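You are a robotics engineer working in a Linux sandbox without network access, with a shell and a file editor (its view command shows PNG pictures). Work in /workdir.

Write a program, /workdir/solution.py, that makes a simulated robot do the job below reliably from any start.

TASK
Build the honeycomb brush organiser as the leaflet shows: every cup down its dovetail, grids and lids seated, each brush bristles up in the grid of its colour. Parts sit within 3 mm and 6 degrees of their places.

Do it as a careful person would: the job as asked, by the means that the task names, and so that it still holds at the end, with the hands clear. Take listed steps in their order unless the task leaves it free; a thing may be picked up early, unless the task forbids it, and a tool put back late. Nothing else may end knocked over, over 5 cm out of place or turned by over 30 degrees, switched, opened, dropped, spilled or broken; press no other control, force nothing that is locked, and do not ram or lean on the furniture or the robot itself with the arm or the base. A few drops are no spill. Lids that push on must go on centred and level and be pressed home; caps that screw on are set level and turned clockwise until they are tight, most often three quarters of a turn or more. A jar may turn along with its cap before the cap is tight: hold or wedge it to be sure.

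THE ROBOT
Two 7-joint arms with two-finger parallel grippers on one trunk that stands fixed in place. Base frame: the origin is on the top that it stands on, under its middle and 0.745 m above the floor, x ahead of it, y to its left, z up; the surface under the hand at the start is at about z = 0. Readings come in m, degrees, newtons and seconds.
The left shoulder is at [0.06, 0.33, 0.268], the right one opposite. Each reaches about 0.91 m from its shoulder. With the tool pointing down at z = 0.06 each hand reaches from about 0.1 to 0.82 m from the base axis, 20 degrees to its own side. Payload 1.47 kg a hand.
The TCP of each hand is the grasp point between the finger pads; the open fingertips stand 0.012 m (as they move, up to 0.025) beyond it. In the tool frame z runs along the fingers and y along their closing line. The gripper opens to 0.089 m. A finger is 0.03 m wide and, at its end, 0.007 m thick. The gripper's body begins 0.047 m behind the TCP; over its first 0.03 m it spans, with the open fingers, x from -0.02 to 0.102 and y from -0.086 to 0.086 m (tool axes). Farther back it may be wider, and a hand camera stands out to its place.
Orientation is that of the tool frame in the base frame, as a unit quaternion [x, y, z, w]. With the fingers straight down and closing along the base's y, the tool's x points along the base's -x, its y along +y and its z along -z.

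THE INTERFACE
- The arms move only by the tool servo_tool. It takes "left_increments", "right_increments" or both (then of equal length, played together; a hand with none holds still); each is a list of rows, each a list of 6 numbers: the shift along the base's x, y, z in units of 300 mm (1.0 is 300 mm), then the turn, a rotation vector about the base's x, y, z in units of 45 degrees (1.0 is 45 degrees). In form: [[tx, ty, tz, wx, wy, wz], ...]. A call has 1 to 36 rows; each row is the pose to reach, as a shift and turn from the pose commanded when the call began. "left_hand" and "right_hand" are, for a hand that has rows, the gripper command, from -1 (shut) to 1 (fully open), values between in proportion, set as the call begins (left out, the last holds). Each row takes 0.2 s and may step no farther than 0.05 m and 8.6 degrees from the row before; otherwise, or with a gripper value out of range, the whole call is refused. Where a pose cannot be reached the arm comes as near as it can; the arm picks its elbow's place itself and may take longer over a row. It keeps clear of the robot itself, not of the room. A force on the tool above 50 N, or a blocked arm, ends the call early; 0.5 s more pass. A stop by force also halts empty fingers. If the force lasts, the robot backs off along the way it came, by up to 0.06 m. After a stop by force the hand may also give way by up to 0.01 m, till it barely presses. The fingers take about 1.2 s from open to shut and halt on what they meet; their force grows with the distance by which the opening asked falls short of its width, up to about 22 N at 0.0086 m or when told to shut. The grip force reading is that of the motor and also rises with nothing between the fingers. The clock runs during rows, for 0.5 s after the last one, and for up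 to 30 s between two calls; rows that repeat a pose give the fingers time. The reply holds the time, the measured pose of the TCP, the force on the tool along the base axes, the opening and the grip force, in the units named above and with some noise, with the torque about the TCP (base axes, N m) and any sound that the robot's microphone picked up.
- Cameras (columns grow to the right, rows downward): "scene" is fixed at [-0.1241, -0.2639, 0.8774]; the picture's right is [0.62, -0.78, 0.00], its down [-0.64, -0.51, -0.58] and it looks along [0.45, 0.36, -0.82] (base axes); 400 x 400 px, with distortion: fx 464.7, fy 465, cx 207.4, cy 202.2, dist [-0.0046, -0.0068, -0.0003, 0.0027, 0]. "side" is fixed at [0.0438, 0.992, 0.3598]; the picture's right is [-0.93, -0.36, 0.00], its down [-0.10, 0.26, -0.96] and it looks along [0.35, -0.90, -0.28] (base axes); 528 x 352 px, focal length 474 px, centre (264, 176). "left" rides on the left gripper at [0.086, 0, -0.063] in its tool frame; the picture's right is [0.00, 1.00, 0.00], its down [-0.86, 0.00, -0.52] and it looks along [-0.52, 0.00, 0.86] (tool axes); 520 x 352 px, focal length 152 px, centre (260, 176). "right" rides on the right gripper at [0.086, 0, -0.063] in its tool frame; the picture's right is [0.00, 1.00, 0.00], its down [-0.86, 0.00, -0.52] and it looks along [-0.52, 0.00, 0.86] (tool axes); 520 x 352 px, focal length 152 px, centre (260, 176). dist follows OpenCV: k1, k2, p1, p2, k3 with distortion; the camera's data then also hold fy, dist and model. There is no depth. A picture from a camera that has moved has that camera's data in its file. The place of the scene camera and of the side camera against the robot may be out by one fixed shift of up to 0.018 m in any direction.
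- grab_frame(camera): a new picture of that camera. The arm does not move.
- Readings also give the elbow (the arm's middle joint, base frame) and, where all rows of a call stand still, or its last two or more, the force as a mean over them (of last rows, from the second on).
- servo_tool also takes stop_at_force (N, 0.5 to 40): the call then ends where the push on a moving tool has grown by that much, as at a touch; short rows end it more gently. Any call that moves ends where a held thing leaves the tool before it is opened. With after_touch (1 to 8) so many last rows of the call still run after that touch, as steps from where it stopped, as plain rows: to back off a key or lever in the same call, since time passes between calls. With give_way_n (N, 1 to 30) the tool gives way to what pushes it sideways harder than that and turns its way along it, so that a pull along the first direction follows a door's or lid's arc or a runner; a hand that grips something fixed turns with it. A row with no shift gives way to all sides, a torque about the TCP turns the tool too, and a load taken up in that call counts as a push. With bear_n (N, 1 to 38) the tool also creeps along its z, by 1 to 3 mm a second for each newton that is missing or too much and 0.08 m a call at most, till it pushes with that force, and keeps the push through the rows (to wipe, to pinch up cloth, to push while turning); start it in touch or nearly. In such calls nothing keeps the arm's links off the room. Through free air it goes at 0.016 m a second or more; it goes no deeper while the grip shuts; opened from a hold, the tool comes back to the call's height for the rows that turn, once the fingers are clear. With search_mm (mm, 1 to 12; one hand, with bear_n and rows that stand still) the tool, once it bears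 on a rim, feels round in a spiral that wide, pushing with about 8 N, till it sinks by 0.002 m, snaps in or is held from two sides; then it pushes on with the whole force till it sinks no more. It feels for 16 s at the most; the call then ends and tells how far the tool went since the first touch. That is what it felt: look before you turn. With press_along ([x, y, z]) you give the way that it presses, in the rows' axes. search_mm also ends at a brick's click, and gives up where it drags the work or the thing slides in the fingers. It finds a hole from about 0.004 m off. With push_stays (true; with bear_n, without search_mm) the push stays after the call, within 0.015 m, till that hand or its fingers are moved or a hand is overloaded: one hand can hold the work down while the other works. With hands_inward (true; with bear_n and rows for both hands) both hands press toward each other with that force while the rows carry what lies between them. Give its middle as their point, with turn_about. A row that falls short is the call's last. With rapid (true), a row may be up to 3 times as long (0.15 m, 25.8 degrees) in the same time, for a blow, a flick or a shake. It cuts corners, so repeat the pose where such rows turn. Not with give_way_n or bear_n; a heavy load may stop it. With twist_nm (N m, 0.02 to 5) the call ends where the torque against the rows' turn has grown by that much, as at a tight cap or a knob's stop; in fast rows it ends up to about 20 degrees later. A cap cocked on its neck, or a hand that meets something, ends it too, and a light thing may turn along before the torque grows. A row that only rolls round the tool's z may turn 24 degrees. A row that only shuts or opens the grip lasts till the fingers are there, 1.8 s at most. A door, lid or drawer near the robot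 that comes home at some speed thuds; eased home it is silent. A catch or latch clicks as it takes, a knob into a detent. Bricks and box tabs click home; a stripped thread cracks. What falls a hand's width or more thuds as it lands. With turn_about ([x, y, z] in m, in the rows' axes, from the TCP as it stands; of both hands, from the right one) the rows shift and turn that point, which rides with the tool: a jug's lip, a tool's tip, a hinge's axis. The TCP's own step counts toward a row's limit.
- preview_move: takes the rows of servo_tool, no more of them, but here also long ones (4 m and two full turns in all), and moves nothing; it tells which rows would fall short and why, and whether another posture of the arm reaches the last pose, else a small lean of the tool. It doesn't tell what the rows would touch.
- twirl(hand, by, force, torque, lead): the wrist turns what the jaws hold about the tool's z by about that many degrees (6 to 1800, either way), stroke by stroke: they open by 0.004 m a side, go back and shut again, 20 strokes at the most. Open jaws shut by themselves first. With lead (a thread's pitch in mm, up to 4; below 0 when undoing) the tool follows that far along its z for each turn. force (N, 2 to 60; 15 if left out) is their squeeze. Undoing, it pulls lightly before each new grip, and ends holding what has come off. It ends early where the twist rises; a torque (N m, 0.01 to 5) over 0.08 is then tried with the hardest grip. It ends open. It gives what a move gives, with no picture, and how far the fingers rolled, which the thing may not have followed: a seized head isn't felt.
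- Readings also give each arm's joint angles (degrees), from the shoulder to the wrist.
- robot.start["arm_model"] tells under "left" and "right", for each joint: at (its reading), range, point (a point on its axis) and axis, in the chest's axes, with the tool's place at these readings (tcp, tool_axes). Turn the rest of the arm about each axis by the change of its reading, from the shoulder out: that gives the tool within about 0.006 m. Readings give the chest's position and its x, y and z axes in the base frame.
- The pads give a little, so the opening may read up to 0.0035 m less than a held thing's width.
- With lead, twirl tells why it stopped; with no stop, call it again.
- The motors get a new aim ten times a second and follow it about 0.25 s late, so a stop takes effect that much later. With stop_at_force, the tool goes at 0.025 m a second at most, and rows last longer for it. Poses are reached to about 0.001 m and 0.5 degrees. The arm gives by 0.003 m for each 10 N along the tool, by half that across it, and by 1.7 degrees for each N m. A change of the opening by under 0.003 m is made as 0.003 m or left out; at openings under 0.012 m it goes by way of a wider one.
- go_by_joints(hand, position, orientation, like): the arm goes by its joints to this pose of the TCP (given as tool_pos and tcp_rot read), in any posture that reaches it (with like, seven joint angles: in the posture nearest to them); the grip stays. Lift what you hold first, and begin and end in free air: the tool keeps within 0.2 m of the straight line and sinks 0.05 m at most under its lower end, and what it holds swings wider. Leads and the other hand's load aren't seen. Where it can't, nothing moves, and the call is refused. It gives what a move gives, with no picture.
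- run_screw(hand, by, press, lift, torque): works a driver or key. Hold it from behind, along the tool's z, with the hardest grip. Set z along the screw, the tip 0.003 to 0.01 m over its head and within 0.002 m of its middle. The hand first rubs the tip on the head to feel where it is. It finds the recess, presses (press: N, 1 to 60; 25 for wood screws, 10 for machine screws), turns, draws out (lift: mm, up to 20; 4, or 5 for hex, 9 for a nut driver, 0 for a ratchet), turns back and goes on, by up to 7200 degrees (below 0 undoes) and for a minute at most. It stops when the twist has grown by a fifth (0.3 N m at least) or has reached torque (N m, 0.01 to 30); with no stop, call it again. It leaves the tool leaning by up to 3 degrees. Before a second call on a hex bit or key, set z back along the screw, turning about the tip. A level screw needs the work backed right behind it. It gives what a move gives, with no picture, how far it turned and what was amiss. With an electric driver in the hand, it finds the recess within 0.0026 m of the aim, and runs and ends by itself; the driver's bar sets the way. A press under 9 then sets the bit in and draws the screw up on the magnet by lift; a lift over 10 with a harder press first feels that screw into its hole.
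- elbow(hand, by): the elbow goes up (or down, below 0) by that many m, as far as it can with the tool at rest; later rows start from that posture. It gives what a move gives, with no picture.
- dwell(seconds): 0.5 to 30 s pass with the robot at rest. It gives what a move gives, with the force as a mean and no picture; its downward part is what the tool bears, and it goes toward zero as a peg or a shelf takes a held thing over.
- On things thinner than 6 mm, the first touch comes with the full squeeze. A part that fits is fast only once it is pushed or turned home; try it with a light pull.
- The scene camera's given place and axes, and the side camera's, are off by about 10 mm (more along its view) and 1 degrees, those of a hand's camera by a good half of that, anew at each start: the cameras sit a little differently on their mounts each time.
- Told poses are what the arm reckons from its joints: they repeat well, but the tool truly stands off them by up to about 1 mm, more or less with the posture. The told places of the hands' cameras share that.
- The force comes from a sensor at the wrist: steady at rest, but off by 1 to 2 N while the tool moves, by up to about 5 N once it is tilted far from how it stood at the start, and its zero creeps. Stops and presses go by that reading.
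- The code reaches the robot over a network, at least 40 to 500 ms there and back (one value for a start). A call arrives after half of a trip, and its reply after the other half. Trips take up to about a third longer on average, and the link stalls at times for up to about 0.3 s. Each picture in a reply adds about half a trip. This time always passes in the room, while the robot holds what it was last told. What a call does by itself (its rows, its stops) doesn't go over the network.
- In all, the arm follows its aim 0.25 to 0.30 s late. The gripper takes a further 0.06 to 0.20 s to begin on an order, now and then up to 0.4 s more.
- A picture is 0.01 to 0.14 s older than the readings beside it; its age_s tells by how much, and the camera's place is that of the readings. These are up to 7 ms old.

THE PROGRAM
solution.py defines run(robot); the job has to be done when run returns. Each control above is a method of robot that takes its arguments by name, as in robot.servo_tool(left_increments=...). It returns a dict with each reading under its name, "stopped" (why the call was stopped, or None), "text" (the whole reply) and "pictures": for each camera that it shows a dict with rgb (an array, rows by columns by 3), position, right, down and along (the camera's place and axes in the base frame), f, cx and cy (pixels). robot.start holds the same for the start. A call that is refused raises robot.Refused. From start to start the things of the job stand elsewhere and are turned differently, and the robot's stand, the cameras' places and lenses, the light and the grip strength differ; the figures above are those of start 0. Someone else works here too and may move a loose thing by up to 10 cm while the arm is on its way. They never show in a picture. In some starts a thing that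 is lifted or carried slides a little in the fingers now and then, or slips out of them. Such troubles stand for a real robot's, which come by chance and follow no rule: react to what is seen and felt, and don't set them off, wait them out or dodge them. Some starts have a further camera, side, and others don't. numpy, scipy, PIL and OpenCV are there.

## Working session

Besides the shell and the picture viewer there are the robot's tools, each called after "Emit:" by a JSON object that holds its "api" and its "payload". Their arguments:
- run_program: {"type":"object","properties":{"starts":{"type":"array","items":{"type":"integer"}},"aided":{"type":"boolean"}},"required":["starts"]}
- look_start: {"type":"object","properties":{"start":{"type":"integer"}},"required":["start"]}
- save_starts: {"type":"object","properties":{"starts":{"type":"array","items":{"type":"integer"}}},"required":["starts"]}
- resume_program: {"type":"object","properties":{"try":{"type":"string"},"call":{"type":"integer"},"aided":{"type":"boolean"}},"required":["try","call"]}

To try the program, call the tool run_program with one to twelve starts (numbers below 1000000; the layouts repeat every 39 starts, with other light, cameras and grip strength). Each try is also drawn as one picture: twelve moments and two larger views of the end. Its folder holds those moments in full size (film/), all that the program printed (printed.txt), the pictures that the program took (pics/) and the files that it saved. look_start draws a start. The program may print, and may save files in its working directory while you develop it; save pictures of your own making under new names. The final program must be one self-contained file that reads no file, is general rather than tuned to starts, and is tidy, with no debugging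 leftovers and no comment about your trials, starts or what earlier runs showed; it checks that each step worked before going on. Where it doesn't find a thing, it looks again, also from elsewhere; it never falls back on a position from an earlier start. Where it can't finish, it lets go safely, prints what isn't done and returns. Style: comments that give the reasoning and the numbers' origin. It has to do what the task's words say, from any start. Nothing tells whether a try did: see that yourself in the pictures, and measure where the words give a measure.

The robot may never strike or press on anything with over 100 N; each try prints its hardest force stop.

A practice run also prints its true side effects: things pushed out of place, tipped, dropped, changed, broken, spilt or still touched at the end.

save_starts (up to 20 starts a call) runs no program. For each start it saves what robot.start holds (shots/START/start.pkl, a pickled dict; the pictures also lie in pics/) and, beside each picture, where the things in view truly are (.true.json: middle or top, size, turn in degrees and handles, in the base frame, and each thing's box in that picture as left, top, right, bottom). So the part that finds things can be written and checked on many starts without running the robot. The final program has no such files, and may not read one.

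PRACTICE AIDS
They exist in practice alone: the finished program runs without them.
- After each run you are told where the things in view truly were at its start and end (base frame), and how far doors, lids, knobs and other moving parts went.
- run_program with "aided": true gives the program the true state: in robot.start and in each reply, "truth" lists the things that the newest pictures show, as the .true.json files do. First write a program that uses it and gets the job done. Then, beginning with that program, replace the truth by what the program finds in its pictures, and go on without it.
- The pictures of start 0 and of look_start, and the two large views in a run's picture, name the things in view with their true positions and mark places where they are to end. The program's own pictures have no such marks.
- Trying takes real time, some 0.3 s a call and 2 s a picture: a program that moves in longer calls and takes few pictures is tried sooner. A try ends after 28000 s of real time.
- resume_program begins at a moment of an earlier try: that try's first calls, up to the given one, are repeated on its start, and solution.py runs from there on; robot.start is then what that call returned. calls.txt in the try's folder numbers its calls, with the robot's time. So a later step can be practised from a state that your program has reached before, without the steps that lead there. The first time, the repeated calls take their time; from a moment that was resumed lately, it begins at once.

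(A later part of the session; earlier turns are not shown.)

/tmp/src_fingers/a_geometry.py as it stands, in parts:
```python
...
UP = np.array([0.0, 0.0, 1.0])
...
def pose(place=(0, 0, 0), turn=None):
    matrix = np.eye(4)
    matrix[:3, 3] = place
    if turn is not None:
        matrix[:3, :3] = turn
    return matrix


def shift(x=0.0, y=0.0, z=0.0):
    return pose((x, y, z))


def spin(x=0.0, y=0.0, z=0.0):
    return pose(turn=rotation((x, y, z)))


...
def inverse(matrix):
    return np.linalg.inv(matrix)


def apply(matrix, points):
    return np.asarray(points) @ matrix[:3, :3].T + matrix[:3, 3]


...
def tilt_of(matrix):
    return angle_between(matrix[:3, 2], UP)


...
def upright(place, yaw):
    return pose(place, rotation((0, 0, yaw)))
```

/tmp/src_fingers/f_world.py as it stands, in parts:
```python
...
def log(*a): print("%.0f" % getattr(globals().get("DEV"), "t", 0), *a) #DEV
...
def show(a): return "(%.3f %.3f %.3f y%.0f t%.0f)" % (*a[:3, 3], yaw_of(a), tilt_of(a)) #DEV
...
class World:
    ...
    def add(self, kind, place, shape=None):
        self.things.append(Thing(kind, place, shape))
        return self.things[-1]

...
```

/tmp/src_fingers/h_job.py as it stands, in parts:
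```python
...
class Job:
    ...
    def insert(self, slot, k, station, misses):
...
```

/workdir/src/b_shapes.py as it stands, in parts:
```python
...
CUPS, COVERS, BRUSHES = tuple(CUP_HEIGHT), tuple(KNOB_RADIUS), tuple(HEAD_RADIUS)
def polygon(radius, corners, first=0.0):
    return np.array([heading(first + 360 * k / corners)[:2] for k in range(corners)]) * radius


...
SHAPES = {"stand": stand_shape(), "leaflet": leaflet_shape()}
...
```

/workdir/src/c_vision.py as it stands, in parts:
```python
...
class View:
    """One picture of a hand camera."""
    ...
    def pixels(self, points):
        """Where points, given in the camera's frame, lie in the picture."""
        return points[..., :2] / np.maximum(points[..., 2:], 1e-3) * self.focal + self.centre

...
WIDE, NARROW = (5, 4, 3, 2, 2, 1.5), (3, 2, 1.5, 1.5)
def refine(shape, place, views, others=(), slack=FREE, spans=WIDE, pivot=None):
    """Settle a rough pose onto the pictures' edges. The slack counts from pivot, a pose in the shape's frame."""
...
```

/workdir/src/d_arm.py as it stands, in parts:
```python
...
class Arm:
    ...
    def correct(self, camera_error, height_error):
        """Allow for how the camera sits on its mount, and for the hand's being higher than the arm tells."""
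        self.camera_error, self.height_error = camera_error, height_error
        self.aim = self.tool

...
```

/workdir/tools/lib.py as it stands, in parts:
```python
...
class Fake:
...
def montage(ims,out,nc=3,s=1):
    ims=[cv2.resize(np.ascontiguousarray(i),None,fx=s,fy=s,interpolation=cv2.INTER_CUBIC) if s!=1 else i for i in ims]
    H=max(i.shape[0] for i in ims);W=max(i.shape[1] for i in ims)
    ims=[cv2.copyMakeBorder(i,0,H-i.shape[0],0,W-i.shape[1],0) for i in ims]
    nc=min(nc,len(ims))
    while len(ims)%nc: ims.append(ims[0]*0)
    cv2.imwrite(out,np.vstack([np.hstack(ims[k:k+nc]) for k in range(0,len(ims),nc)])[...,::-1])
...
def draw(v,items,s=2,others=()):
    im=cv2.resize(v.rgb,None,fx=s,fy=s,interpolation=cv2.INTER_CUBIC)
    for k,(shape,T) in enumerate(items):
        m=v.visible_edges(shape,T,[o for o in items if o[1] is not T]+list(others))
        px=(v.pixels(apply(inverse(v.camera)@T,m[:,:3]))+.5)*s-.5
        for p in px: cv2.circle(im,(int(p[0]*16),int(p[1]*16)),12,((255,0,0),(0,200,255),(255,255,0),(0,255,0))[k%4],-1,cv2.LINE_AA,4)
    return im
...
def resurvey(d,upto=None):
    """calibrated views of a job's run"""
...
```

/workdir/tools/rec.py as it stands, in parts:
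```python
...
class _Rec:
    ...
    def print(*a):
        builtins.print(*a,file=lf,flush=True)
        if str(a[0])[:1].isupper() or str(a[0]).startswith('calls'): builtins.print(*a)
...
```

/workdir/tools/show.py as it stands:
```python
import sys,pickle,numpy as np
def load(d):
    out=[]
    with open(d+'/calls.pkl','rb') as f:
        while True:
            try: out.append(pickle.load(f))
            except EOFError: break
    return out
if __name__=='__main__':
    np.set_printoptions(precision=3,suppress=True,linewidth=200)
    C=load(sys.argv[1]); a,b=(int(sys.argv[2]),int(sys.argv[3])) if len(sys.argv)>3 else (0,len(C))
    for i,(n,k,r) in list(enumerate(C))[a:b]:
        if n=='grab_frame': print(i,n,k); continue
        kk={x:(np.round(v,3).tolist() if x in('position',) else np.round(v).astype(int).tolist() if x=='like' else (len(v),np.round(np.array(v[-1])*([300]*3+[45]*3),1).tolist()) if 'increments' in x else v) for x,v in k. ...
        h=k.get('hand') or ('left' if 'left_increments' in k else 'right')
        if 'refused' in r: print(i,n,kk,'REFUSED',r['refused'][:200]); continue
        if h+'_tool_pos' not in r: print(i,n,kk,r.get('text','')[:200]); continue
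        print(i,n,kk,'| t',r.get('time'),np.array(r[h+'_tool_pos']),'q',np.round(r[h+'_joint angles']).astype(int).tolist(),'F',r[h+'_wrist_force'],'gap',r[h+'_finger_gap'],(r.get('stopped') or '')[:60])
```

View /tmp/b5.png

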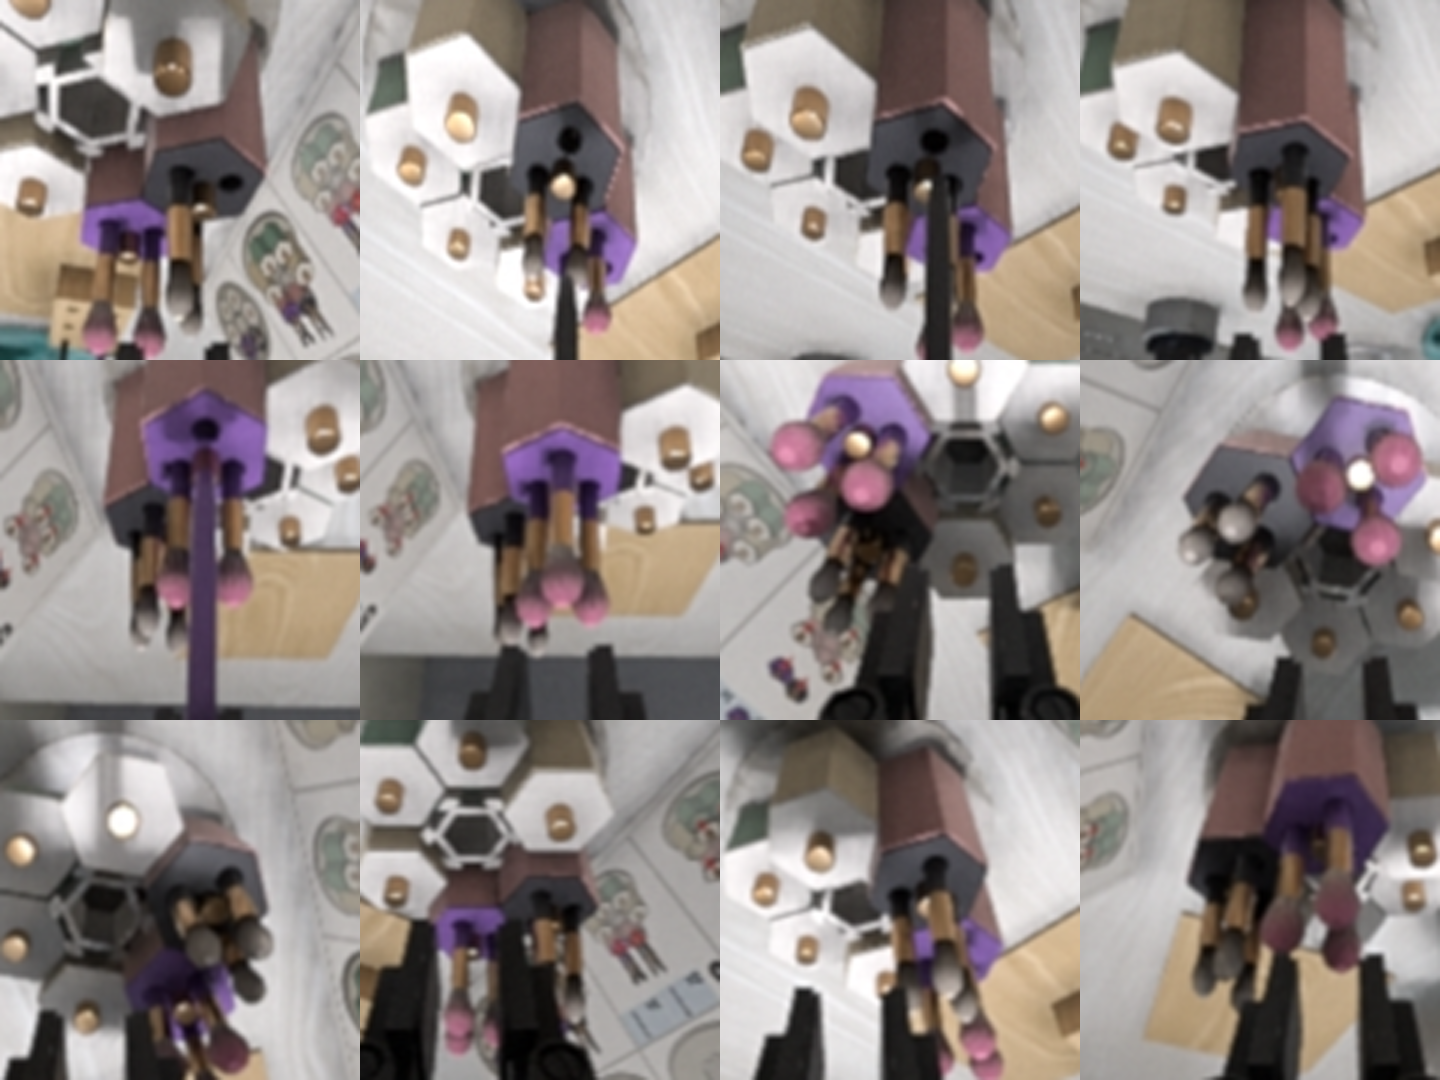

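```bash
cd /workdir && ./py - <<'EOF'
from lib import *
C=load('runs/035_start477127')
for P in((.416,.219),(.406,.198)):
  last=None; t=0; print(P)
  for i,(n,k,r) in enumerate(C):
    t=r.get('time',t)
    for e in r.get('truth',()):
        if 'black eye' in e['name'] and np.linalg.norm(np.array(e['centre'])[:2]-P)<.008 and e['centre'][2]<.2:
            s=(tuple(e['centre']),e['tilt'],e['yaw'])
            if s!=last: print(i,n,round(t),s,e['foot_top_z'],r.get('left_wrist_force'),r.get('left_finger_gap'))
            last=s
C,A,V,stand=resurvey('runs/035_start477127')
vs=[v for v in V if v.t>772]
snap=C[vs[-1].n][2]['snap']
T=[(k,p) for k,p,b in snap['things']]
for k,p in T:
    if k=='black brush':
        others=[(SHAPES[kk],pp) for kk,pp in T if pp is not p]
        print(show(p))
        for lean in [(0,0),*polygon(5,6)]:
            piv=shift(z=.089)
            f=refine(SHAPES[k],p@piv@spin(*lean)@inverse(piv),vs,others,(2,2,3,3,3,.01))
            print('   ',np.round(lean),'%.2f %d'%(f.support,f.seen),f.pose[:3,2]*57.3,apply(f.pose,(0,0,.08)))
EOF
```

```text
(0.416, 0.219)
486 servo_tool 719 ((0.413, 0.215, 0.19), 2, -135.0) [0.11, 0.271] [0.6, -0.3, 0.1] 0.0095
487 servo_tool 720 ((0.414, 0.216, 0.19), 2, -135.0) [0.109, 0.27] [0.3, -0.5, -0.1] 0.0095
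488 servo_tool 721 ((0.413, 0.216, 0.19), 2, -135.0) [0.11, 0.271] [0.5, -0.2, -0.2] 0.0095
489 servo_tool 724 ((0.413, 0.216, 0.175), 2, -135.0) [0.095, 0.255] [0.2, -0.2, 0.0] 0.0095
490 servo_tool 728 ((0.415, 0.217, 0.096), 5, -136.0) [0.016, 0.177] [1.1, 0.2, 3.4] 0.0095
492 servo_tool 730 ((0.416, 0.219, 0.096), 6, -138.0) [0.016, 0.176] [0.5, -0.5, 0.1] 0.0157
(0.406, 0.198)
380 servo_tool 564 ((0.406, 0.2, 0.192), 0, -44.0) [0.112, 0.272] [0.8, 0.1, -0.5] 0.0101
381 servo_tool 565 ((0.406, 0.199, 0.193), 0, -44.0) [0.113, 0.273] [0.5, -0.1, -0.4] 0.0101
382 servo_tool 566 ((0.407, 0.2, 0.193), 0, -44.0) [0.113, 0.273] [0.7, -0.1, -0.6] 0.0101
383 servo_tool 568 ((0.406, 0.2, 0.178), 0, -44.0) [0.098, 0.258] [0.7, -0.2, -0.4] 0.0101
384 servo_tool 572 ((0.406, 0.2, 0.098), 0, -44.0) [0.018, 0.178] [0.8, -0.2, -0.3] 0.0101
385 servo_tool 574 ((0.406, 0.2, 0.096), 0, -45.0) [0.016, 0.176] [0.9, -0.3, 0.5] 0.0101
386 servo_tool 576 ((0.406, 0.2, 0.096), 0, -44.0) [0.016, 0.176] [0.6, -0.1, -0.3] 0.0161
411 servo_tool 616 ((0.406, 0.2, 0.096), 2, -44.0) [0.016, 0.176] [1.1, -0.4, 0.7] 0.0157
464 servo_tool 690 ((0.405, 0.199, 0.096), 2, -43.0) [0.016, 0.176] [0.7, -0.2, -0.1] 0.0101
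490 servo_tool 728 ((0.404, 0.197, 0.096), 2, -45.0) [0.016, 0.176] [1.1, 0.2, 3.4] 0.0095
491 servo_tool 729 ((0.404, 0.196, 0.096), 2, -45.0) [0.016, 0.176] [1.0, 0.3, 1.1] 0.0095
492 servo_tool 730 ((0.406, 0.197, 0.096), 1, -45.0) [0.016, 0.176] [0.5, -0.5, 0.1] 0.0157
516 servo_tool 765 ((0.406, 0.198, 0.096), 1, -45.0) [0.016, 0.176] [0.8, 0.2, 1.3] 0.0101
(0.415 0.218 0.015 y-117 t0)
    [0 0] 0.53 110 [-1.426 -0.986 57.274] [0.414 0.217 0.095]
    [5. 0.] 0.52 99 [-6.961  3.937 56.739] [0.417 0.216 0.094]
    [3. 4.] 0.60 103 [-4.745 -3.415 57.001] [0.416 0.217 0.097]
    [-2.  4.] 0.56 111 [-0.506 -4.611 57.112] [0.414 0.219 0.096]
    [-5.  0.] 0.42 115 [ 6.341 -1.875 56.917] [0.411 0.218 0.095]
    [-3. -4.] 0.42 123 [ 5.933  3.623 56.877] [0.412 0.216 0.097]
    [ 3. -4.] 0.45 106 [-3.976  7.207 56.706] [0.415 0.214 0.097]
(0.406 0.199 0.015 y-117 t0)
    [0 0] 0.52 101 [-0.994  0.36  57.29 ] [0.407 0.198 0.097]
    [5. 0.] 0.51 89 [-2.551  2.493 57.189] [0.407 0.2   0.093]
    [3. 4.] 0.51 93 [-4.476 -1.252 57.111] [0.408 0.199 0.095]
    [-2.  4.] 0.52 98 [ 0.048 -5.164 57.067] [0.406 0.201 0.095]
    [-5.  0.] 0.38 103 [ 3.974 -3.354 57.064] [0.405 0.2   0.097]
    [-3. -4.] 0.44 100 [ 3.613  1.82  57.157] [0.405 0.2   0.094]
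    [ 3. -4.] 0.55 91 [-0.071  3.839 57.171] [0.405 0.199 0.092]
(0.394 0.219 0.015 y-117 t0)
    [0 0] 0.51 95 [ 0.03  -0.571 57.297] [0.394 0.218 0.096]
    [5. 0.] 0.46 101 [-2.792  3.667 57.114] [0.394 0.217 0.096]
    [3. 4.] 0.48 101 [-1.553 -1.193 57.267] [0.394 0.218 0.096]
    [-2.  4.] 0.56 95 [ 1.106 -3.168 57.202] [0.393 0.219 0.095]
    [-5.  0.] 0.46 102 [ 4.643 -3.542 57.002] [0.392 0.219 0.095]
    [-3. -4.] 0.53 99 [ 5.056  2.982 56.998] [0.392 0.218 0.096]
    [ 3. -4.] 0.47 87 [-0.98   5.522 57.025] [0.393 0.219 0.092]
```

```bash
cd /workdir && ./py - <<'EOF'
from lib import *
C=load('runs/035_start477127')
t=0
for i,(n,k,r) in enumerate(C):
    t=r.get('time',t)
    if 699<t<732 and 'left_tool_pos' in r:
        T=pose(r['left_tool_pos'],Rotation.from_quat(r['left_tcp_rot']).as_matrix())
        c=[e for e in r.get('truth',()) if 'black eye' in e['name']]
        if not c: print(i,n,t,'-'); continue
        e=min(c,key=lambda e:np.linalg.norm(np.array(e['centre'])-T[:3,3]+UP*.04))
        print(i,n,round(t),e['centre'],e['tilt'],'in tool',(apply(inverse(T),e['centre'])*1000).round(1),r['left_finger_gap'],r['left_wrist_force'],k.get('left_hand'))
EOF
grep -h VERDICT runs/*/log.txt runs/*/printed.txt 2>/dev/null | sort -u | grep -oE "(bb|pb) [0-9.]+,-?[0-9]+ t[0-9]+" | awk '{split($2,a,","); if(a[1]<6) print $3}' | sort | uniq -c; grep -n "brush\|BRUSH" src/g_planner.py | head -20; sed -n '/^def brush_grasps/,/^GRASPS/p' src/g_planner.py
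```

```text
470 go_by_joints 700 [0.365, -0.156, 0.088] 0 in tool [ 43.4  -0.4 135.2] 0.0157 [0.7, -0.3, -0.3] None
471 servo_tool 701 [0.365, -0.156, 0.088] 0 in tool [ 42.8  -0.9 135.5] 0.0234 [0.4, -0.1, -0.2] -0.4606741573033708
474 servo_tool 704 [0.365, -0.156, 0.088] 0 in tool [14.9  1.1 93. ] 0.0234 [0.6, -0.1, -0.3] None
476 servo_tool 705 [0.365, -0.156, 0.088] 0 in tool [14.4  0.2 93.6] 0.0234 [0.6, -0.7, -0.7] None
477 servo_tool 707 [0.365, -0.156, 0.088] 0 in tool [13.7  0.3 53.5] 0.0234 [1.0, -0.4, -0.2] None
478 servo_tool 709 [0.365, -0.156, 0.088] 0 in tool [13.8  0.1 53.8] 0.0101 [0.9, -0.3, 0.0] -1.0
479 servo_tool 712 [0.365, -0.156, 0.271] 0 in tool [13.3  0.6 53.3] 0.0101 [0.2, -0.3, -0.7] None
480 go_by_joints 714 [0.434, 0.033, 0.35] 16 in tool [12.5 -0.7 55. ] 0.0095 [0.7, -0.4, -0.3] None
481 go_by_joints 715 [0.414, 0.218, 0.275] 2 in tool [12.4 -0.8 55.5] 0.0095 [0.4, -0.5, 0.3] None
484 servo_tool 717 [0.414, 0.215, 0.206] 2 in tool [12.  -0.2 55.1] 0.0095 [0.9, -0.7, -0.2] None
486 servo_tool 719 [0.413, 0.215, 0.19] 2 in tool [12.4  0.2 55.7] 0.0095 [0.6, -0.3, 0.1] None
487 servo_tool 720 [0.414, 0.216, 0.19] 2 in tool [11.9 -0.6 55. ] 0.0095 [0.3, -0.5, -0.1] None
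488 servo_tool 721 [0.413, 0.216, 0.19] 2 in tool [12.6 -0.3 55.5] 0.0095 [0.5, -0.2, -0.2] None
489 servo_tool 724 [0.413, 0.216, 0.175] 2 in tool [12.3 -0.5 55.4] 0.0095 [0.2, -0.2, 0.0] None
490 servo_tool 728 [0.415, 0.217, 0.096] 5 in tool [13.7 -0.7 54.6] 0.0095 [1.1, 0.2, 3.4] None
491 servo_tool 729 [0.415, 0.217, 0.096] 5 in tool [13.8 -0.8 54.6] 0.0095 [1.0, 0.3, 1.1] None
492 servo_tool 730 [0.416, 0.219, 0.096] 6 in tool [16.  -0.3 52.8] 0.0157 [0.5, -0.5, 0.1] -0.6404494382022472
     95 t0
     30 t1
     21 t2
      3 t3
      1 t4
      3 t5
      3 t6
      1 t8
61:def brush_grasps(kind):
66:    # knob, and the later ones the table beside a brush that lies.
88:          for kinds, make in ((CUPS, cup_grasps), (COVERS, cover_grasps), (BRUSHES, brush_grasps)) for kind in kinds}
184:        return BOARD_TOP + (BRUSH_LENGTH if any(map(self.world.missing, BRUSHES)) else CUP_HEIGHT["tall"] + 0.005)
419:            # The brushes' colours take turns: in their rack, those of one colour box in one of the other.
421:            due = [slot for slot in filled if slot.kind not in BRUSHES or 2 * kinds.count(slot.kind) >= len(kinds)]
def brush_grasps(kind):
    """By the ferrule, with a corner of the slanting pads: they pass under the bristles, and
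    the camera, level with the grip, sees the whole handle and the hole that it is to enter."""
    width = FERRULE_WIDTH
    # Pitch, the corner's height, how far it reaches past the axis, and cost. The third way clears a grid's
    # knob, and the later ones the table beside a brush that lies.
    ways = ((-35, 0.118, 0.008, 0), (-45, 0.122, 0.008, 0.3), (-32, 0.125, 0.006, 0.7),
            (-60, 0.125, 0.004, 1.5), (-45, 0.125, 0.004, 1.8), (-33, 0.125, 0.004, 2.1))
    for side, (pitch, height, past, cost) in itertools.product(range(0, 360, 15), ways):
        tool = fingertips_at(UP * height - heading(side) * past, side, pitch, width, across=0.015)
        yield Grasp(tool, width, 0.007, 0.04, cost)
    # One that lies in a tight place is taken square on, wherever there is room along it.
    for side, pitch, height in itertools.product(range(0, 360, 15), (-90, 90), (0.04, 0.065, 0.09, 0.118)):
        yield Grasp(fingertips_at(UP * height, side, pitch, width, beyond=0.003), width, 0.003, 0.02, 2, False)


def box_distance(points, boxes):
    outside = np.maximum(np.maximum(boxes[:, 0] - points[:, None], points[:, None] - boxes[:, 1]), 0)
    return np.sqrt((outside * outside).sum(axis=2).min(initial=1))


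def clears_part(grasp, kind):
    """Whether the hand, opened a little, is clear of the very part that it is to hold."""
    return box_distance(apply(inverse(grasp.tool), SHAPES[kind].skin), hand_boxes(grasp.width + RELEASE)) > 0.0005


GRASPS = {kind: [grasp for grasp in make(kind) if clears_part(grasp, kind)]
```

```bash
cd /workdir && for f in $(grep -l VERDICT runs/*/log.txt runs/*/printed.txt 2>/dev/null | xargs -n1 dirname | sort -u); do echo "$f $(ls $f/calls.pkl 2>/dev/null | wc -l) $(cat $f/log.txt $f/printed.txt 2>/dev/null | grep -m1 VERDICT | grep -oE "(bb|pb) [0-9.]+,-?[0-9]+ t[0-9]+" | tr '\n' '|')"; done; sed -n '/^class Shape/,/^def stand_shape/p' src/b_shapes.py
```

```text
runs/020_start0 1 bb 2.5,0 t0|bb 0.9,0 t0|bb 1.6,0 t0|pb 0.9,0 t1|pb 1.2,0 t0|pb 1.4,0 t0|
runs/020_start2 1 bb 0.8,0 t0|bb 1.3,0 t0|bb 1.2,0 t0|pb 0.3,0 t2|pb 1.4,0 t0|pb 0.7,0 t5|
runs/020_start4 1 
runs/020_start9 1 bb 1.3,0 t0|bb 1.2,0 t5|bb 1.0,0 t4|pb 0.5,0 t2|pb 0.1,0 t0|pb 0.3,0 t0|
runs/021_start11 1 bb 1.1,0 t0|bb 2.6,0 t0|bb 1.5,0 t3|pb 1.4,0 t0|pb 0.4,0 t0|pb 0.5,0 t0|
runs/021_start14 1 bb 0.8,0 t0|bb 1.2,0 t0|bb 1.7,0 t0|pb 1.5,0 t0|pb 1.0,0 t0|pb 1.4,0 t1|
runs/021_start22 1 bb 2.5,0 t2|bb 1.3,0 t0|bb 0.6,0 t0|pb 2.7,0 t2|pb 1.1,0 t1|pb 2.0,0 t2|
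runs/021_start36 1 bb 0.4,0 t0|bb 0.4,0 t0|bb 0.5,0 t1|pb 1.0,0 t0|pb 0.6,0 t0|pb 0.5,0 t2|
runs/021_start4 1 bb 0.6,0 t2|bb 1.7,0 t0|bb 1.0,0 t1|pb 1.9,0 t0|pb 1.6,0 t0|pb 1.5,0 t0|
runs/021_start5 1 bb 1.9,0 t0|bb 2.2,0 t0|bb 1.9,0 t0|pb 1.2,0 t0|pb 0.6,0 t1|pb 1.3,0 t1|
runs/022_start16 1 bb 0.9,0 t1|bb 0.3,0 t0|bb 0.5,0 t2|pb 0.4,0 t0|pb 0.5,0 t1|pb 0.8,0 t1|
runs/022_start21 1 bb 0.1,0 t1|bb 1.7,0 t0|bb 1.0,0 t0|pb 1.3,0 t0|pb 1.2,0 t1|pb 1.8,0 t0|
runs/022_start22 1 bb 1.6,0 t2|bb 1.4,0 t1|bb 0.8,0 t0|pb 1.0,0 t0|pb 0.4,0 t1|pb 1.4,0 t1|
runs/022_start32 1 bb 1.1,0 t6|bb 2.1,0 t0|bb 1.0,0 t0|pb 0.4,0 t5|pb 0.7,0 t0|pb 0.8,0 t1|
runs/022_start33 1 bb 1.3,0 t0|bb 1.9,0 t0|bb 0.8,0 t2|pb 0.9,0 t0|pb 1.2,0 t0|pb 1.1,0 t0|
runs/022_start9 1 bb 0.8,0 t1|bb 1.3,0 t0|bb 1.9,0 t2|pb 2.4,0 t0|pb 1.1,0 t2|pb 2.2,0 t2|
runs/023_start25 1 bb 1.4,0 t0|bb 1.4,0 t3|bb 0.9,0 t2|pb 2.3,0 t0|pb 1.8,0 t0|pb 0.8,0 t1|
runs/023_start32 1 bb 1.2,0 t1|bb 0.4,0 t0|bb 1.4,0 t0|pb 1.0,0 t1|pb 0.3,0 t2|pb 1.4,0 t1|
runs/023_start34 1 bb 1.6,0 t0|bb 2.4,0 t0|bb 1.9,0 t0|pb 0.9,0 t0|pb 0.7,0 t0|pb 0.8,0 t0|
runs/023_start4 1 bb 0.5,0 t1|bb 1.9,0 t0|bb 2.1,0 t2|pb 2.7,0 t0|pb 1.8,0 t2|pb 1.5,0 t0|
runs/024_start10 1 bb 320.5,-8 t0|bb 343.2,-8 t0|bb 332.9,-8 t0|pb 0.9,0 t6|pb 2.6,0 t1|pb 1.1,0 t8|
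runs/024_start13 1 bb 0.7,0 t0|bb 0.7,0 t0|bb 1.4,0 t0|pb 1.0,0 t0|pb 0.5,0 t0|pb 0.6,0 t0|
runs/024_start17 1 bb 0.6,0 t0|bb 2.7,0 t1|bb 1.4,0 t0|pb 2.1,0 t0|pb 2.3,0 t0|pb 0.4,0 t0|
runs/024_start8 1 bb 1.4,0 t2|bb 2.9,0 t1|bb 1.8,0 t0|pb 1.5,0 t0|pb 1.4,0 t0|pb 1.9,0 t0|
runs/028_start26 1 bb 269.6,-8 t0|bb 290.8,-8 t0|bb 287.6,-8 t0|pb 227.8,-8 t0|pb 246.3,-8 t0|pb 248.9,-8 t0|
runs/028_start27 1 bb 281.4,-8 t0|bb 304.1,-8 t0|bb 294.2,-8 t0|pb 234.9,-8 t0|pb 257.0,-8 t0|pb 251.1,-8 t0|
runs/035_start477127 1 bb 0.4,0 t1|bb 1.6,0 t6|bb 2.3,0 t1|pb 2.0,0 t1|pb 0.9,0 t1|pb 1.8,0 t0|
runs/035_start48 1 bb 1.4,0 t2|bb 1.2,0 t0|bb 1.5,0 t0|pb 1.5,0 t0|pb 1.0,0 t0|pb 1.3,0 t3|
runs/035_start65 1 bb 0.4,0 t0|bb 1.6,0 t0|bb 1.6,0 t0|pb 2.0,0 t0|pb 0.9,0 t1|pb 1.6,0 t0|
runs/035_start76313 1 bb 21.2,0 t0|bb 0.8,0 t0|bb 1.7,0 t0|pb 0.4,0 t2|pb 0.5,0 t2|pb 22.6,0 t2|
class Shape:
    """A thing as the program knows it.

    marks:  points on its edges, each with the edge's direction and a weight
    rods:   cones about z, whose outline depends on where they are seen from
    solids: convex bodies, as planes, that hide what lies behind them
    skin:   points on its surface that the hand has to keep clear of
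    paint:  for each of its colours, points that show that colour from all round
    """

    def __init__(self):
        self.marks, self.rods, self.solids, self.skin, self.paint = [], [], [], [], {}

    def line(self, a, b, count, weight=1.0):
        a, b = np.array(a, float), np.array(b, float)
        for share in (np.arange(count) + 0.75) / (count + 0.5):
            self.marks.append([*(a + (b - a) * share), *unit(b - a), weight])

    def ring(self, outline, z, count, weight=1.0):
        for a, b in sides(outline):
            self.line([*a, z], [*b, z], count, weight)

    def circle(self, radius, z, count, weight=1.0, middle=(0, 0, 0)):
        for angle in np.arange(count) * 360 / count:
            self.marks.append([*(heading(angle) * radius + middle + UP * z), *heading(angle + 90), weight])

    def posts(self, outline, z0, z1, count, weight=1.0):
        for corner in outline:
            self.line([*corner, z0], [*corner, z1], count, weight)

    def solid(self, outline, z0, z1):
        planes = [[0, 0, 1, -z1], [0, 0, -1, z0]]
        for a, b in sides(np.asarray(outline, float)):
            normal = unit([b[1] - a[1], a[0] - b[0]])
            normal *= np.sign(normal @ (a - np.mean(outline, axis=0)))
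            planes.append([*normal, 0, -normal @ a])
        self.solids.append(planes)

    def wall(self, outline, z0, z1, step=0.004):
        for a, b in sides(np.asarray(outline, float)):
            for point in np.linspace(a, b, int(np.linalg.norm(b - a) / step) + 1, endpoint=False):
                self.skin += [[*point, z] for z in np.linspace(z0, z1, int((z1 - z0) / step) + 2)]

    def done(self):
        most = max((len(planes) for planes in self.solids), default=1)
        self.solids = np.array([p + p[:1] * (most - len(p)) for p in self.solids], np.float32).reshape(-1, most, 4)
        self.solids[..., 3] += 1e-4     # shrunk a hair, so that no edge is hidden by its own body
        self.marks = np.array(self.marks, float).reshape(-1, 7)
        self.skin = np.array(self.skin, float).reshape(-1, 3)
        cloud = np.vstack([self.skin, self.marks[:, :3]])
        self.middle = (cloud.min(axis=0) + cloud.max(axis=0)) / 2
        self.reach = np.linalg.norm(cloud - self.middle, axis=1).max()
        return self

    def edges(self, eye):
        """The marks, with those of the rods' outlines as seen from eye."""
        found = [self.marks]
        for r0, z0, r1, z1, count, weight in self.rods:
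            share = ((np.arange(count) + 0.75) / (count + 0.5))[:, None]
            slope = (r1 - r0) / (z1 - z0)
            cosine = (r0 + slope * (eye[2] - z0)) / max(np.hypot(*eye[:2]), 1e-6)
            for side in (1, -1) if abs(cosine) < 0.95 else ():
                out = heading(bearing(eye) + side * np.degrees(np.arccos(cosine)))
                a, b = out * r0 + UP * z0, out * r1 + UP * z1
                found.append(np.hstack([a + (b - a) * share, np.tile([*unit(b - a), weight], (count, 1))]))
        return np.vstack(found)

    def hides(self, eye, points):
        """Which lines of sight from eye to the points pass through the body."""
        planes = self.solids.transpose(1, 0, 2)
        start = (planes[..., :3] @ eye.astype(np.float32) + planes[..., 3])[..., None]
        end = planes[..., :3] @ points.T.astype(np.float32) + planes[..., 3:]
        with np.errstate(all="ignore"):
            crossing = start / (start - end)
        enters = np.where(start > 0, np.where(end > 0, 2, crossing), 0).max(axis=0)
        leaves = np.where((start <= 0) & (end > 0), crossing, 1).min(axis=0)
        return (enters < leaves).any(axis=0)


class Compound:
    """Shapes, each with its pose, that are fitted as one."""

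    def __init__(self, parts):
        self.parts, self.middle, self.reach = parts, np.zeros(3), 0.2

    def edges(self, eye):
        found = [(shape.edges(apply(inverse(place), eye)), place) for shape, place in self.parts]
        return np.vstack([np.hstack([apply(place, marks[:, :3]), marks[:, 3:6] @ place[:3, :3].T, marks[:, 6:]])
                          for marks, place in found])

    def hides(self, eye, points):
        return np.any([shape.hides(apply(inverse(place), eye), apply(inverse(place), points))
                       for shape, place in self.parts], axis=0)


def stand_shape():
```

```bash
cd /workdir && cat > /tmp/l1.py <<'EOF'
from lib import *
import re
os.makedirs('/tmp/leancache',exist_ok=True)
for d in sorted(glob.glob('runs/02[0-4]_*')+glob.glob('runs/035_*')):
    f=d+('/log.txt' if os.path.exists(d+'/log.txt') else '/printed.txt')
    if not os.path.exists(f) or 'VERDICT' not in open(f).read() or not os.path.exists(d+'/calls.pkl'): continue
    C,A,V,stand=resurvey(d)
    if 'truth' not in C[0][2]: continue
    if 'snap' not in C[V[-1].n][2]: print(d,'no snap'); continue
    vs=V[-7:]; snap=C[vs[-1].n][2]['snap']
    tr={(e['name'],tuple(e['centre'])):e for v in vs for e in C[v.n][2].get('truth',()) if 'brush' in e['name'] and 'grid' not in e['name']}.values()
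    rec=dict(d=d,start={k:v for k,v in C[0][2].items() if k!='pictures'},arm=vs[-1].arm.name,err=vs[-1].arm.camera_error,h=vs[-1].arm.height_error,
             pics=[C[v.n][2]['pictures'][v.arm.name] for v in vs if v.arm is vs[-1].arm],gap=.0157,things=snap['things'],truth=list(tr))
    rec['start']['pictures']={c:{'position':C[0][2]['pictures'][c]['position']} for c in('left','right')}
    pickle.dump(rec,open('/tmp/leancache/%s.pkl'%d[5:],'wb'))
    for e0 in tr:
        if e0['tilt']>=4 and abs(e0['centre'][2]-.096)<.004:
            last=None; t=0; H=[]
            for i,(n,k,r) in enumerate(C):
                t=r.get('time',t)
                for e in r.get('truth',()):
                    if e['name']==e0['name'] and np.linalg.norm(np.array(e['centre'])[:2]-e0['centre'][:2])<.008 and e['centre'][2]<.2:
                        s=(e['tilt'],round(e['centre'][2],2))
                        if s!=last: H.append('%d t%d z%.3f g%.4f'%(t,e['tilt'],e['centre'][2],min(r.get('left_finger_gap',1),r.get('right_finger_gap',1))))
                        last=s
            print(d,e0['name'],H)
    del C,V
EOF
./py /tmp/l1.py; ls /tmp/leancache | wc -l
```

```text
runs/020_start2 purple cheek brush ['710 t1 z0.193 g0.0000', '715 t1 z0.178 g0.0000', '719 t1 z0.097 g0.0000', '720 t5 z0.096 g0.0000', '750 t6 z0.096 g0.0000', '754 t5 z0.096 g0.0000']
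runs/020_start9 black eye brush ['738 t1 z0.192 g0.0101', '741 t1 z0.177 g0.0101', '745 t1 z0.097 g0.0101', '746 t4 z0.096 g0.0156', '929 t5 z0.096 g0.0101', '934 t4 z0.096 g0.0161']
runs/020_start9 black eye brush ['925 t0 z0.191 g0.0101', '929 t0 z0.176 g0.0101', '933 t2 z0.097 g0.0101', '934 t5 z0.096 g0.0161']
runs/022_start32 black eye brush ['681 t2 z0.193 g0.0100', '685 t2 z0.178 g0.0100', '689 t4 z0.097 g0.0100', '692 t6 z0.096 g0.0159']
runs/022_start32 purple cheek brush ['752 t1 z0.192 g0.0100', '755 t1 z0.177 g0.0100', '759 t3 z0.097 g0.0100', '761 t5 z0.096 g0.0159']
runs/024_start10 purple cheek brush ['1497 t1 z0.193 g0.0100', '1500 t1 z0.178 g0.0100', '1504 t1 z0.098 g0.0100', '1507 t0 z0.096 g0.0159', '1537 t1 z0.096 g0.0157', '2415 t4 z0.096 g0.0000', '3165 t3 z0.096 g0.0000', '3166 t7 z0.096 g0.0000', '3168 t8 z0.096 g0.0000']
runs/024_start10 purple cheek brush ['1610 t1 z0.192 g0.0000', '1611 t0 z0.193 g0.0000', '1615 t0 z0.177 g0.0000', '1620 t1 z0.096 g0.0000', '1621 t0 z0.096 g0.0000', '2415 t3 z0.096 g0.0000', '3165 t0 z0.096 g0.0000', '3166 t4 z0.096 g0.0000', '3168 t6 z0.096 g0.0000']
runs/035_start477127 black eye brush ['719 t2 z0.190 g0.0095', '724 t2 z0.175 g0.0095', '727 t5 z0.096 g0.0095', '730 t6 z0.096 g0.0157']
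28
```

```bash
cd /workdir && cat > /tmp/l2.py <<'EOF'
from lib import *
def cases():
    for f in sorted(glob.glob('/tmp/leancache/*.pkl')):
        rec=pickle.load(open(f,'rb')); a=Arm(Fake(rec['start']),rec['arm']); a.correct(rec['err'],rec['h']); a.gap=rec['gap']
        V=[View(p,a) for p in rec['pics']]; T=[(k,p) for k,p,b in rec['things']]
        for k,p,b in rec['things']:
            if k in BRUSHES and b:
                c=[e for e in rec['truth'] if np.linalg.norm(apply(p,(0,0,.08))-e['centre'])<.007]
                if c: yield rec['d'][5:],k,p,V,[(SHAPES[kk],pp) for kk,pp in T if pp is not p],c[0]
if __name__=='__main__':
    import time
    rows=[]
    for d,k,p,V,others,e in cases():
        t0=time.time(); S=SHAPES[k]; piv=shift(z=.088); up=upright(apply(p,(0,0,.088))*(1,1,0)+UP*.103,0)
        fits=[refine(S,up@spin(*lean)@inverse(piv),V,others,(1,1,.01,2,2,.01),NARROW,piv) for lean in [(0,0),*polygon(3.5,6),*polygon(7,12)]]
        f=max(fits,key=lambda f:f.support); near=max([f for f in fits if tilt_of(f.pose)<3]+fits[:1],key=lambda f:f.support)
        rows.append((e['tilt'],tilt_of(f.pose),f.support,near.support,f.seen,time.time()-t0))
        if e['tilt']>=3 or tilt_of(f.pose)>3: print(d,k,'true',e['tilt'],'found %.1f  %.2f vs upright %.2f seen %d  %.1fs'%rows[-1][1:],flush=True)
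    R=np.array(rows); print(len(R),'err std',(R[:,1]-R[:,0]).std(),'mean',(R[:,1]-R[:,0]).mean())
EOF
time ./py /tmp/l2.py
```

```text
020_start0 black brush true 0 found 6.6  0.59 vs upright 0.53 seen 122  0.7s
020_start0 black brush true 0 found 3.9  0.69 vs upright 0.66 seen 118  0.5s
020_start2 black brush true 0 found 4.4  0.57 vs upright 0.43 seen 126  0.7s
020_start2 black brush true 0 found 3.7  0.65 vs upright 0.64 seen 135  0.6s
020_start2 purple brush true 5 found 6.6  0.62 vs upright 0.48 seen 91  0.5s
020_start9 black brush true 4 found 3.0  0.62 vs upright 0.61 seen 109  0.6s
020_start9 black brush true 0 found 3.5  0.59 vs upright 0.56 seen 103  0.5s
020_start9 black brush true 5 found 6.6  0.60 vs upright 0.46 seen 113  0.5s
021_start11 black brush true 0 found 6.2  0.50 vs upright 0.41 seen 113  0.6s
021_start11 black brush true 3 found 7.0  0.53 vs upright 0.41 seen 115  0.5s
021_start11 purple brush true 0 found 3.5  0.50 vs upright 0.47 seen 112  0.5s
021_start11 black brush true 0 found 3.8  0.54 vs upright 0.37 seen 112  0.5s
021_start14 purple brush true 0 found 6.1  0.62 vs upright 0.40 seen 115  0.5s
021_start14 purple brush true 0 found 5.4  0.57 vs upright 0.44 seen 107  0.5s
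021_start22 black brush true 2 found 7.8  0.53 vs upright 0.48 seen 123  0.7s
021_start22 black brush true 0 found 3.6  0.53 vs upright 0.51 seen 100  0.5s
021_start22 purple brush true 2 found 5.1  0.60 vs upright 0.59 seen 111  0.5s
021_start22 purple brush true 2 found 3.7  0.56 vs upright 0.43 seen 101  0.6s
021_start22 black brush true 0 found 5.7  0.49 vs upright 0.48 seen 90  0.5s
021_start36 purple brush true 2 found 4.4  0.59 vs upright 0.46 seen 120  0.5s
021_start4 black brush true 2 found 6.5  0.60 vs upright 0.60 seen 109  0.5s
021_start5 black brush true 0 found 6.1  0.64 vs upright 0.54 seen 85  0.6s
022_start16 black brush true 2 found 3.2  0.63 vs upright 0.61 seen 105  0.5s
022_start16 black brush true 1 found 3.5  0.62 vs upright 0.62 seen 94  0.5s
022_start21 purple brush true 1 found 3.3  0.59 vs upright 0.51 seen 88  0.5s
022_start22 black brush true 2 found 6.5  0.49 vs upright 0.38 seen 111  0.5s
022_start32 black brush true 0 found 4.2  0.51 vs upright 0.43 seen 107  0.7s
022_start32 black brush true 6 found 7.3  0.50 vs upright 0.48 seen 128  0.6s
022_start32 black brush true 0 found 3.7  0.54 vs upright 0.48 seen 88  0.5s
022_start32 purple brush true 0 found 8.5  0.48 vs upright 0.42 seen 100  0.5s
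022_start32 purple brush true 5 found 3.7  0.54 vs upright 0.53 seen 118  0.5s
022_start33 black brush true 2 found 3.8  0.51 vs upright 0.44 seen 77  0.7s
022_start9 black brush true 2 found 4.2  0.63 vs upright 0.43 seen 87  0.6s
022_start9 purple brush true 2 found 5.2  0.55 vs upright 0.34 seen 81  0.5s
023_start25 black brush true 0 found 3.7  0.53 vs upright 0.50 seen 115  0.7s
023_start25 black brush true 3 found 1.3  0.54 vs upright 0.54 seen 81  0.5s
023_start25 black brush true 2 found 3.1  0.52 vs upright 0.52 seen 74  0.5s
023_start32 black brush true 1 found 6.4  0.51 vs upright 0.50 seen 79  0.5s
023_start32 purple brush true 1 found 3.7  0.52 vs upright 0.48 seen 107  0.5s
023_start32 purple brush true 1 found 5.7  0.51 vs upright 0.49 seen 119  0.5s
023_start32 black brush true 0 found 3.5  0.47 vs upright 0.46 seen 114  0.5s
023_start4 black brush true 2 found 6.3  0.58 vs upright 0.49 seen 102  0.5s
023_start4 purple brush true 0 found 3.0  0.61 vs upright 0.61 seen 89  0.5s
024_start10 purple brush true 8 found 7.4  0.66 vs upright 0.38 seen 116  0.6s
024_start10 purple brush true 6 found 7.5  0.66 vs upright 0.36 seen 105  0.4s
024_start17 purple brush true 0 found 3.2  0.55 vs upright 0.54 seen 93  0.4s
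035_start477127 black brush true 6 found 7.3  0.56 vs upright 0.52 seen 103  0.6s
035_start477127 black brush true 1 found 4.3  0.52 vs upright 0.51 seen 97  0.5s
035_start477127 black brush true 1 found 3.3  0.55 vs upright 0.51 seen 98  0.5s
035_start477127 purple brush true 1 found 6.9  0.49 vs upright 0.47 seen 97  0.5s
035_start477127 purple brush true 1 found 3.2  0.54 vs upright 0.52 seen 98  0.5s
035_start48 black brush true 2 found 4.1  0.59 vs upright 0.43 seen 89  0.5s
035_start48 purple brush true 3 found 6.5  0.60 vs upright 0.42 seen 96  0.5s
035_start76313 black brush true 0 found 4.1  0.56 vs upright 0.55 seen 29  0.3s
035_start76313 black brush true 0 found 3.5  0.55 vs upright 0.52 seen 56  0.3s
035_start76313 black brush true 0 found 6.9  0.63 vs upright 0.62 seen 63  0.4s
035_start76313 purple brush true 2 found 3.5  0.59 vs upright 0.58 seen 77  0.3s
158 err std 1.7876210163301232 mean 1.9048907826147972
real	1m24.508s
user	1m24.149s
sys	0m0.287s
```

```bash
cd /workdir && cat > /tmp/l3.py <<'EOF'
import sys; sys.path.insert(0,'/tmp')
from l2 import *
want=sys.argv[1:]; ims=[]; seen=set()
for d,k,p,V,others,e in cases():
    if d in want:
        print(d,k,show(p),e['centre'],e['tilt'])
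        if d in seen: continue
        seen.add(d)
        B=[(SHAPES[k],p)]+[(s,q) for s,q in others if any(s is SHAPES[b] for b in BRUSHES)]
        O=[(s,q) for s,q in others if not any(s is SHAPES[b] for b in BRUSHES)]
        P=np.mean([apply(q,(0,0,.12)) for s,q in B],0)
        for v in V:
            im=draw(v,B,4,O); c=(v.pixels(apply(inverse(v.camera),P))+.5)*4
            ims.append(cv2.getRectSubPix(im,(440,440),tuple(map(float,c))))
        ims.append(ims[0]*0)
montage(ims,'/tmp/l3.png',4)
EOF
./py /tmp/l3.py 021_start14 035_start477127
```

```text
021_start14 black brush (0.243 0.171 0.015 y-74 t0) [0.244, 0.172, 0.096] 0
021_start14 black brush (0.230 0.153 0.015 y-74 t0) [0.229, 0.153, 0.096] 0
021_start14 black brush (0.251 0.149 0.015 y-74 t0) [0.251, 0.149, 0.096] 0
021_start14 purple brush (0.263 0.094 0.015 y-73 t0) [0.266, 0.099, 0.096] 0
021_start14 purple brush (0.262 0.117 0.015 y-73 t0) [0.259, 0.119, 0.096] 0
021_start14 purple brush (0.245 0.102 0.015 y-73 t0) [0.244, 0.103, 0.096] 1
035_start477127 black brush (0.415 0.218 0.015 y-117 t0) [0.416, 0.219, 0.096] 6
035_start477127 black brush (0.406 0.199 0.015 y-117 t0) [0.406, 0.198, 0.096] 1
035_start477127 black brush (0.394 0.219 0.015 y-117 t0) [0.392, 0.217, 0.096] 1
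035_start477127 purple brush (0.370 0.172 0.015 y-118 t0) [0.369, 0.172, 0.096] 0
035_start477127 purple brush (0.391 0.169 0.015 y-118 t1) [0.392, 0.172, 0.096] 1
035_start477127 purple brush (0.382 0.154 0.015 y-118 t0) [0.381, 0.153, 0.096] 1
```

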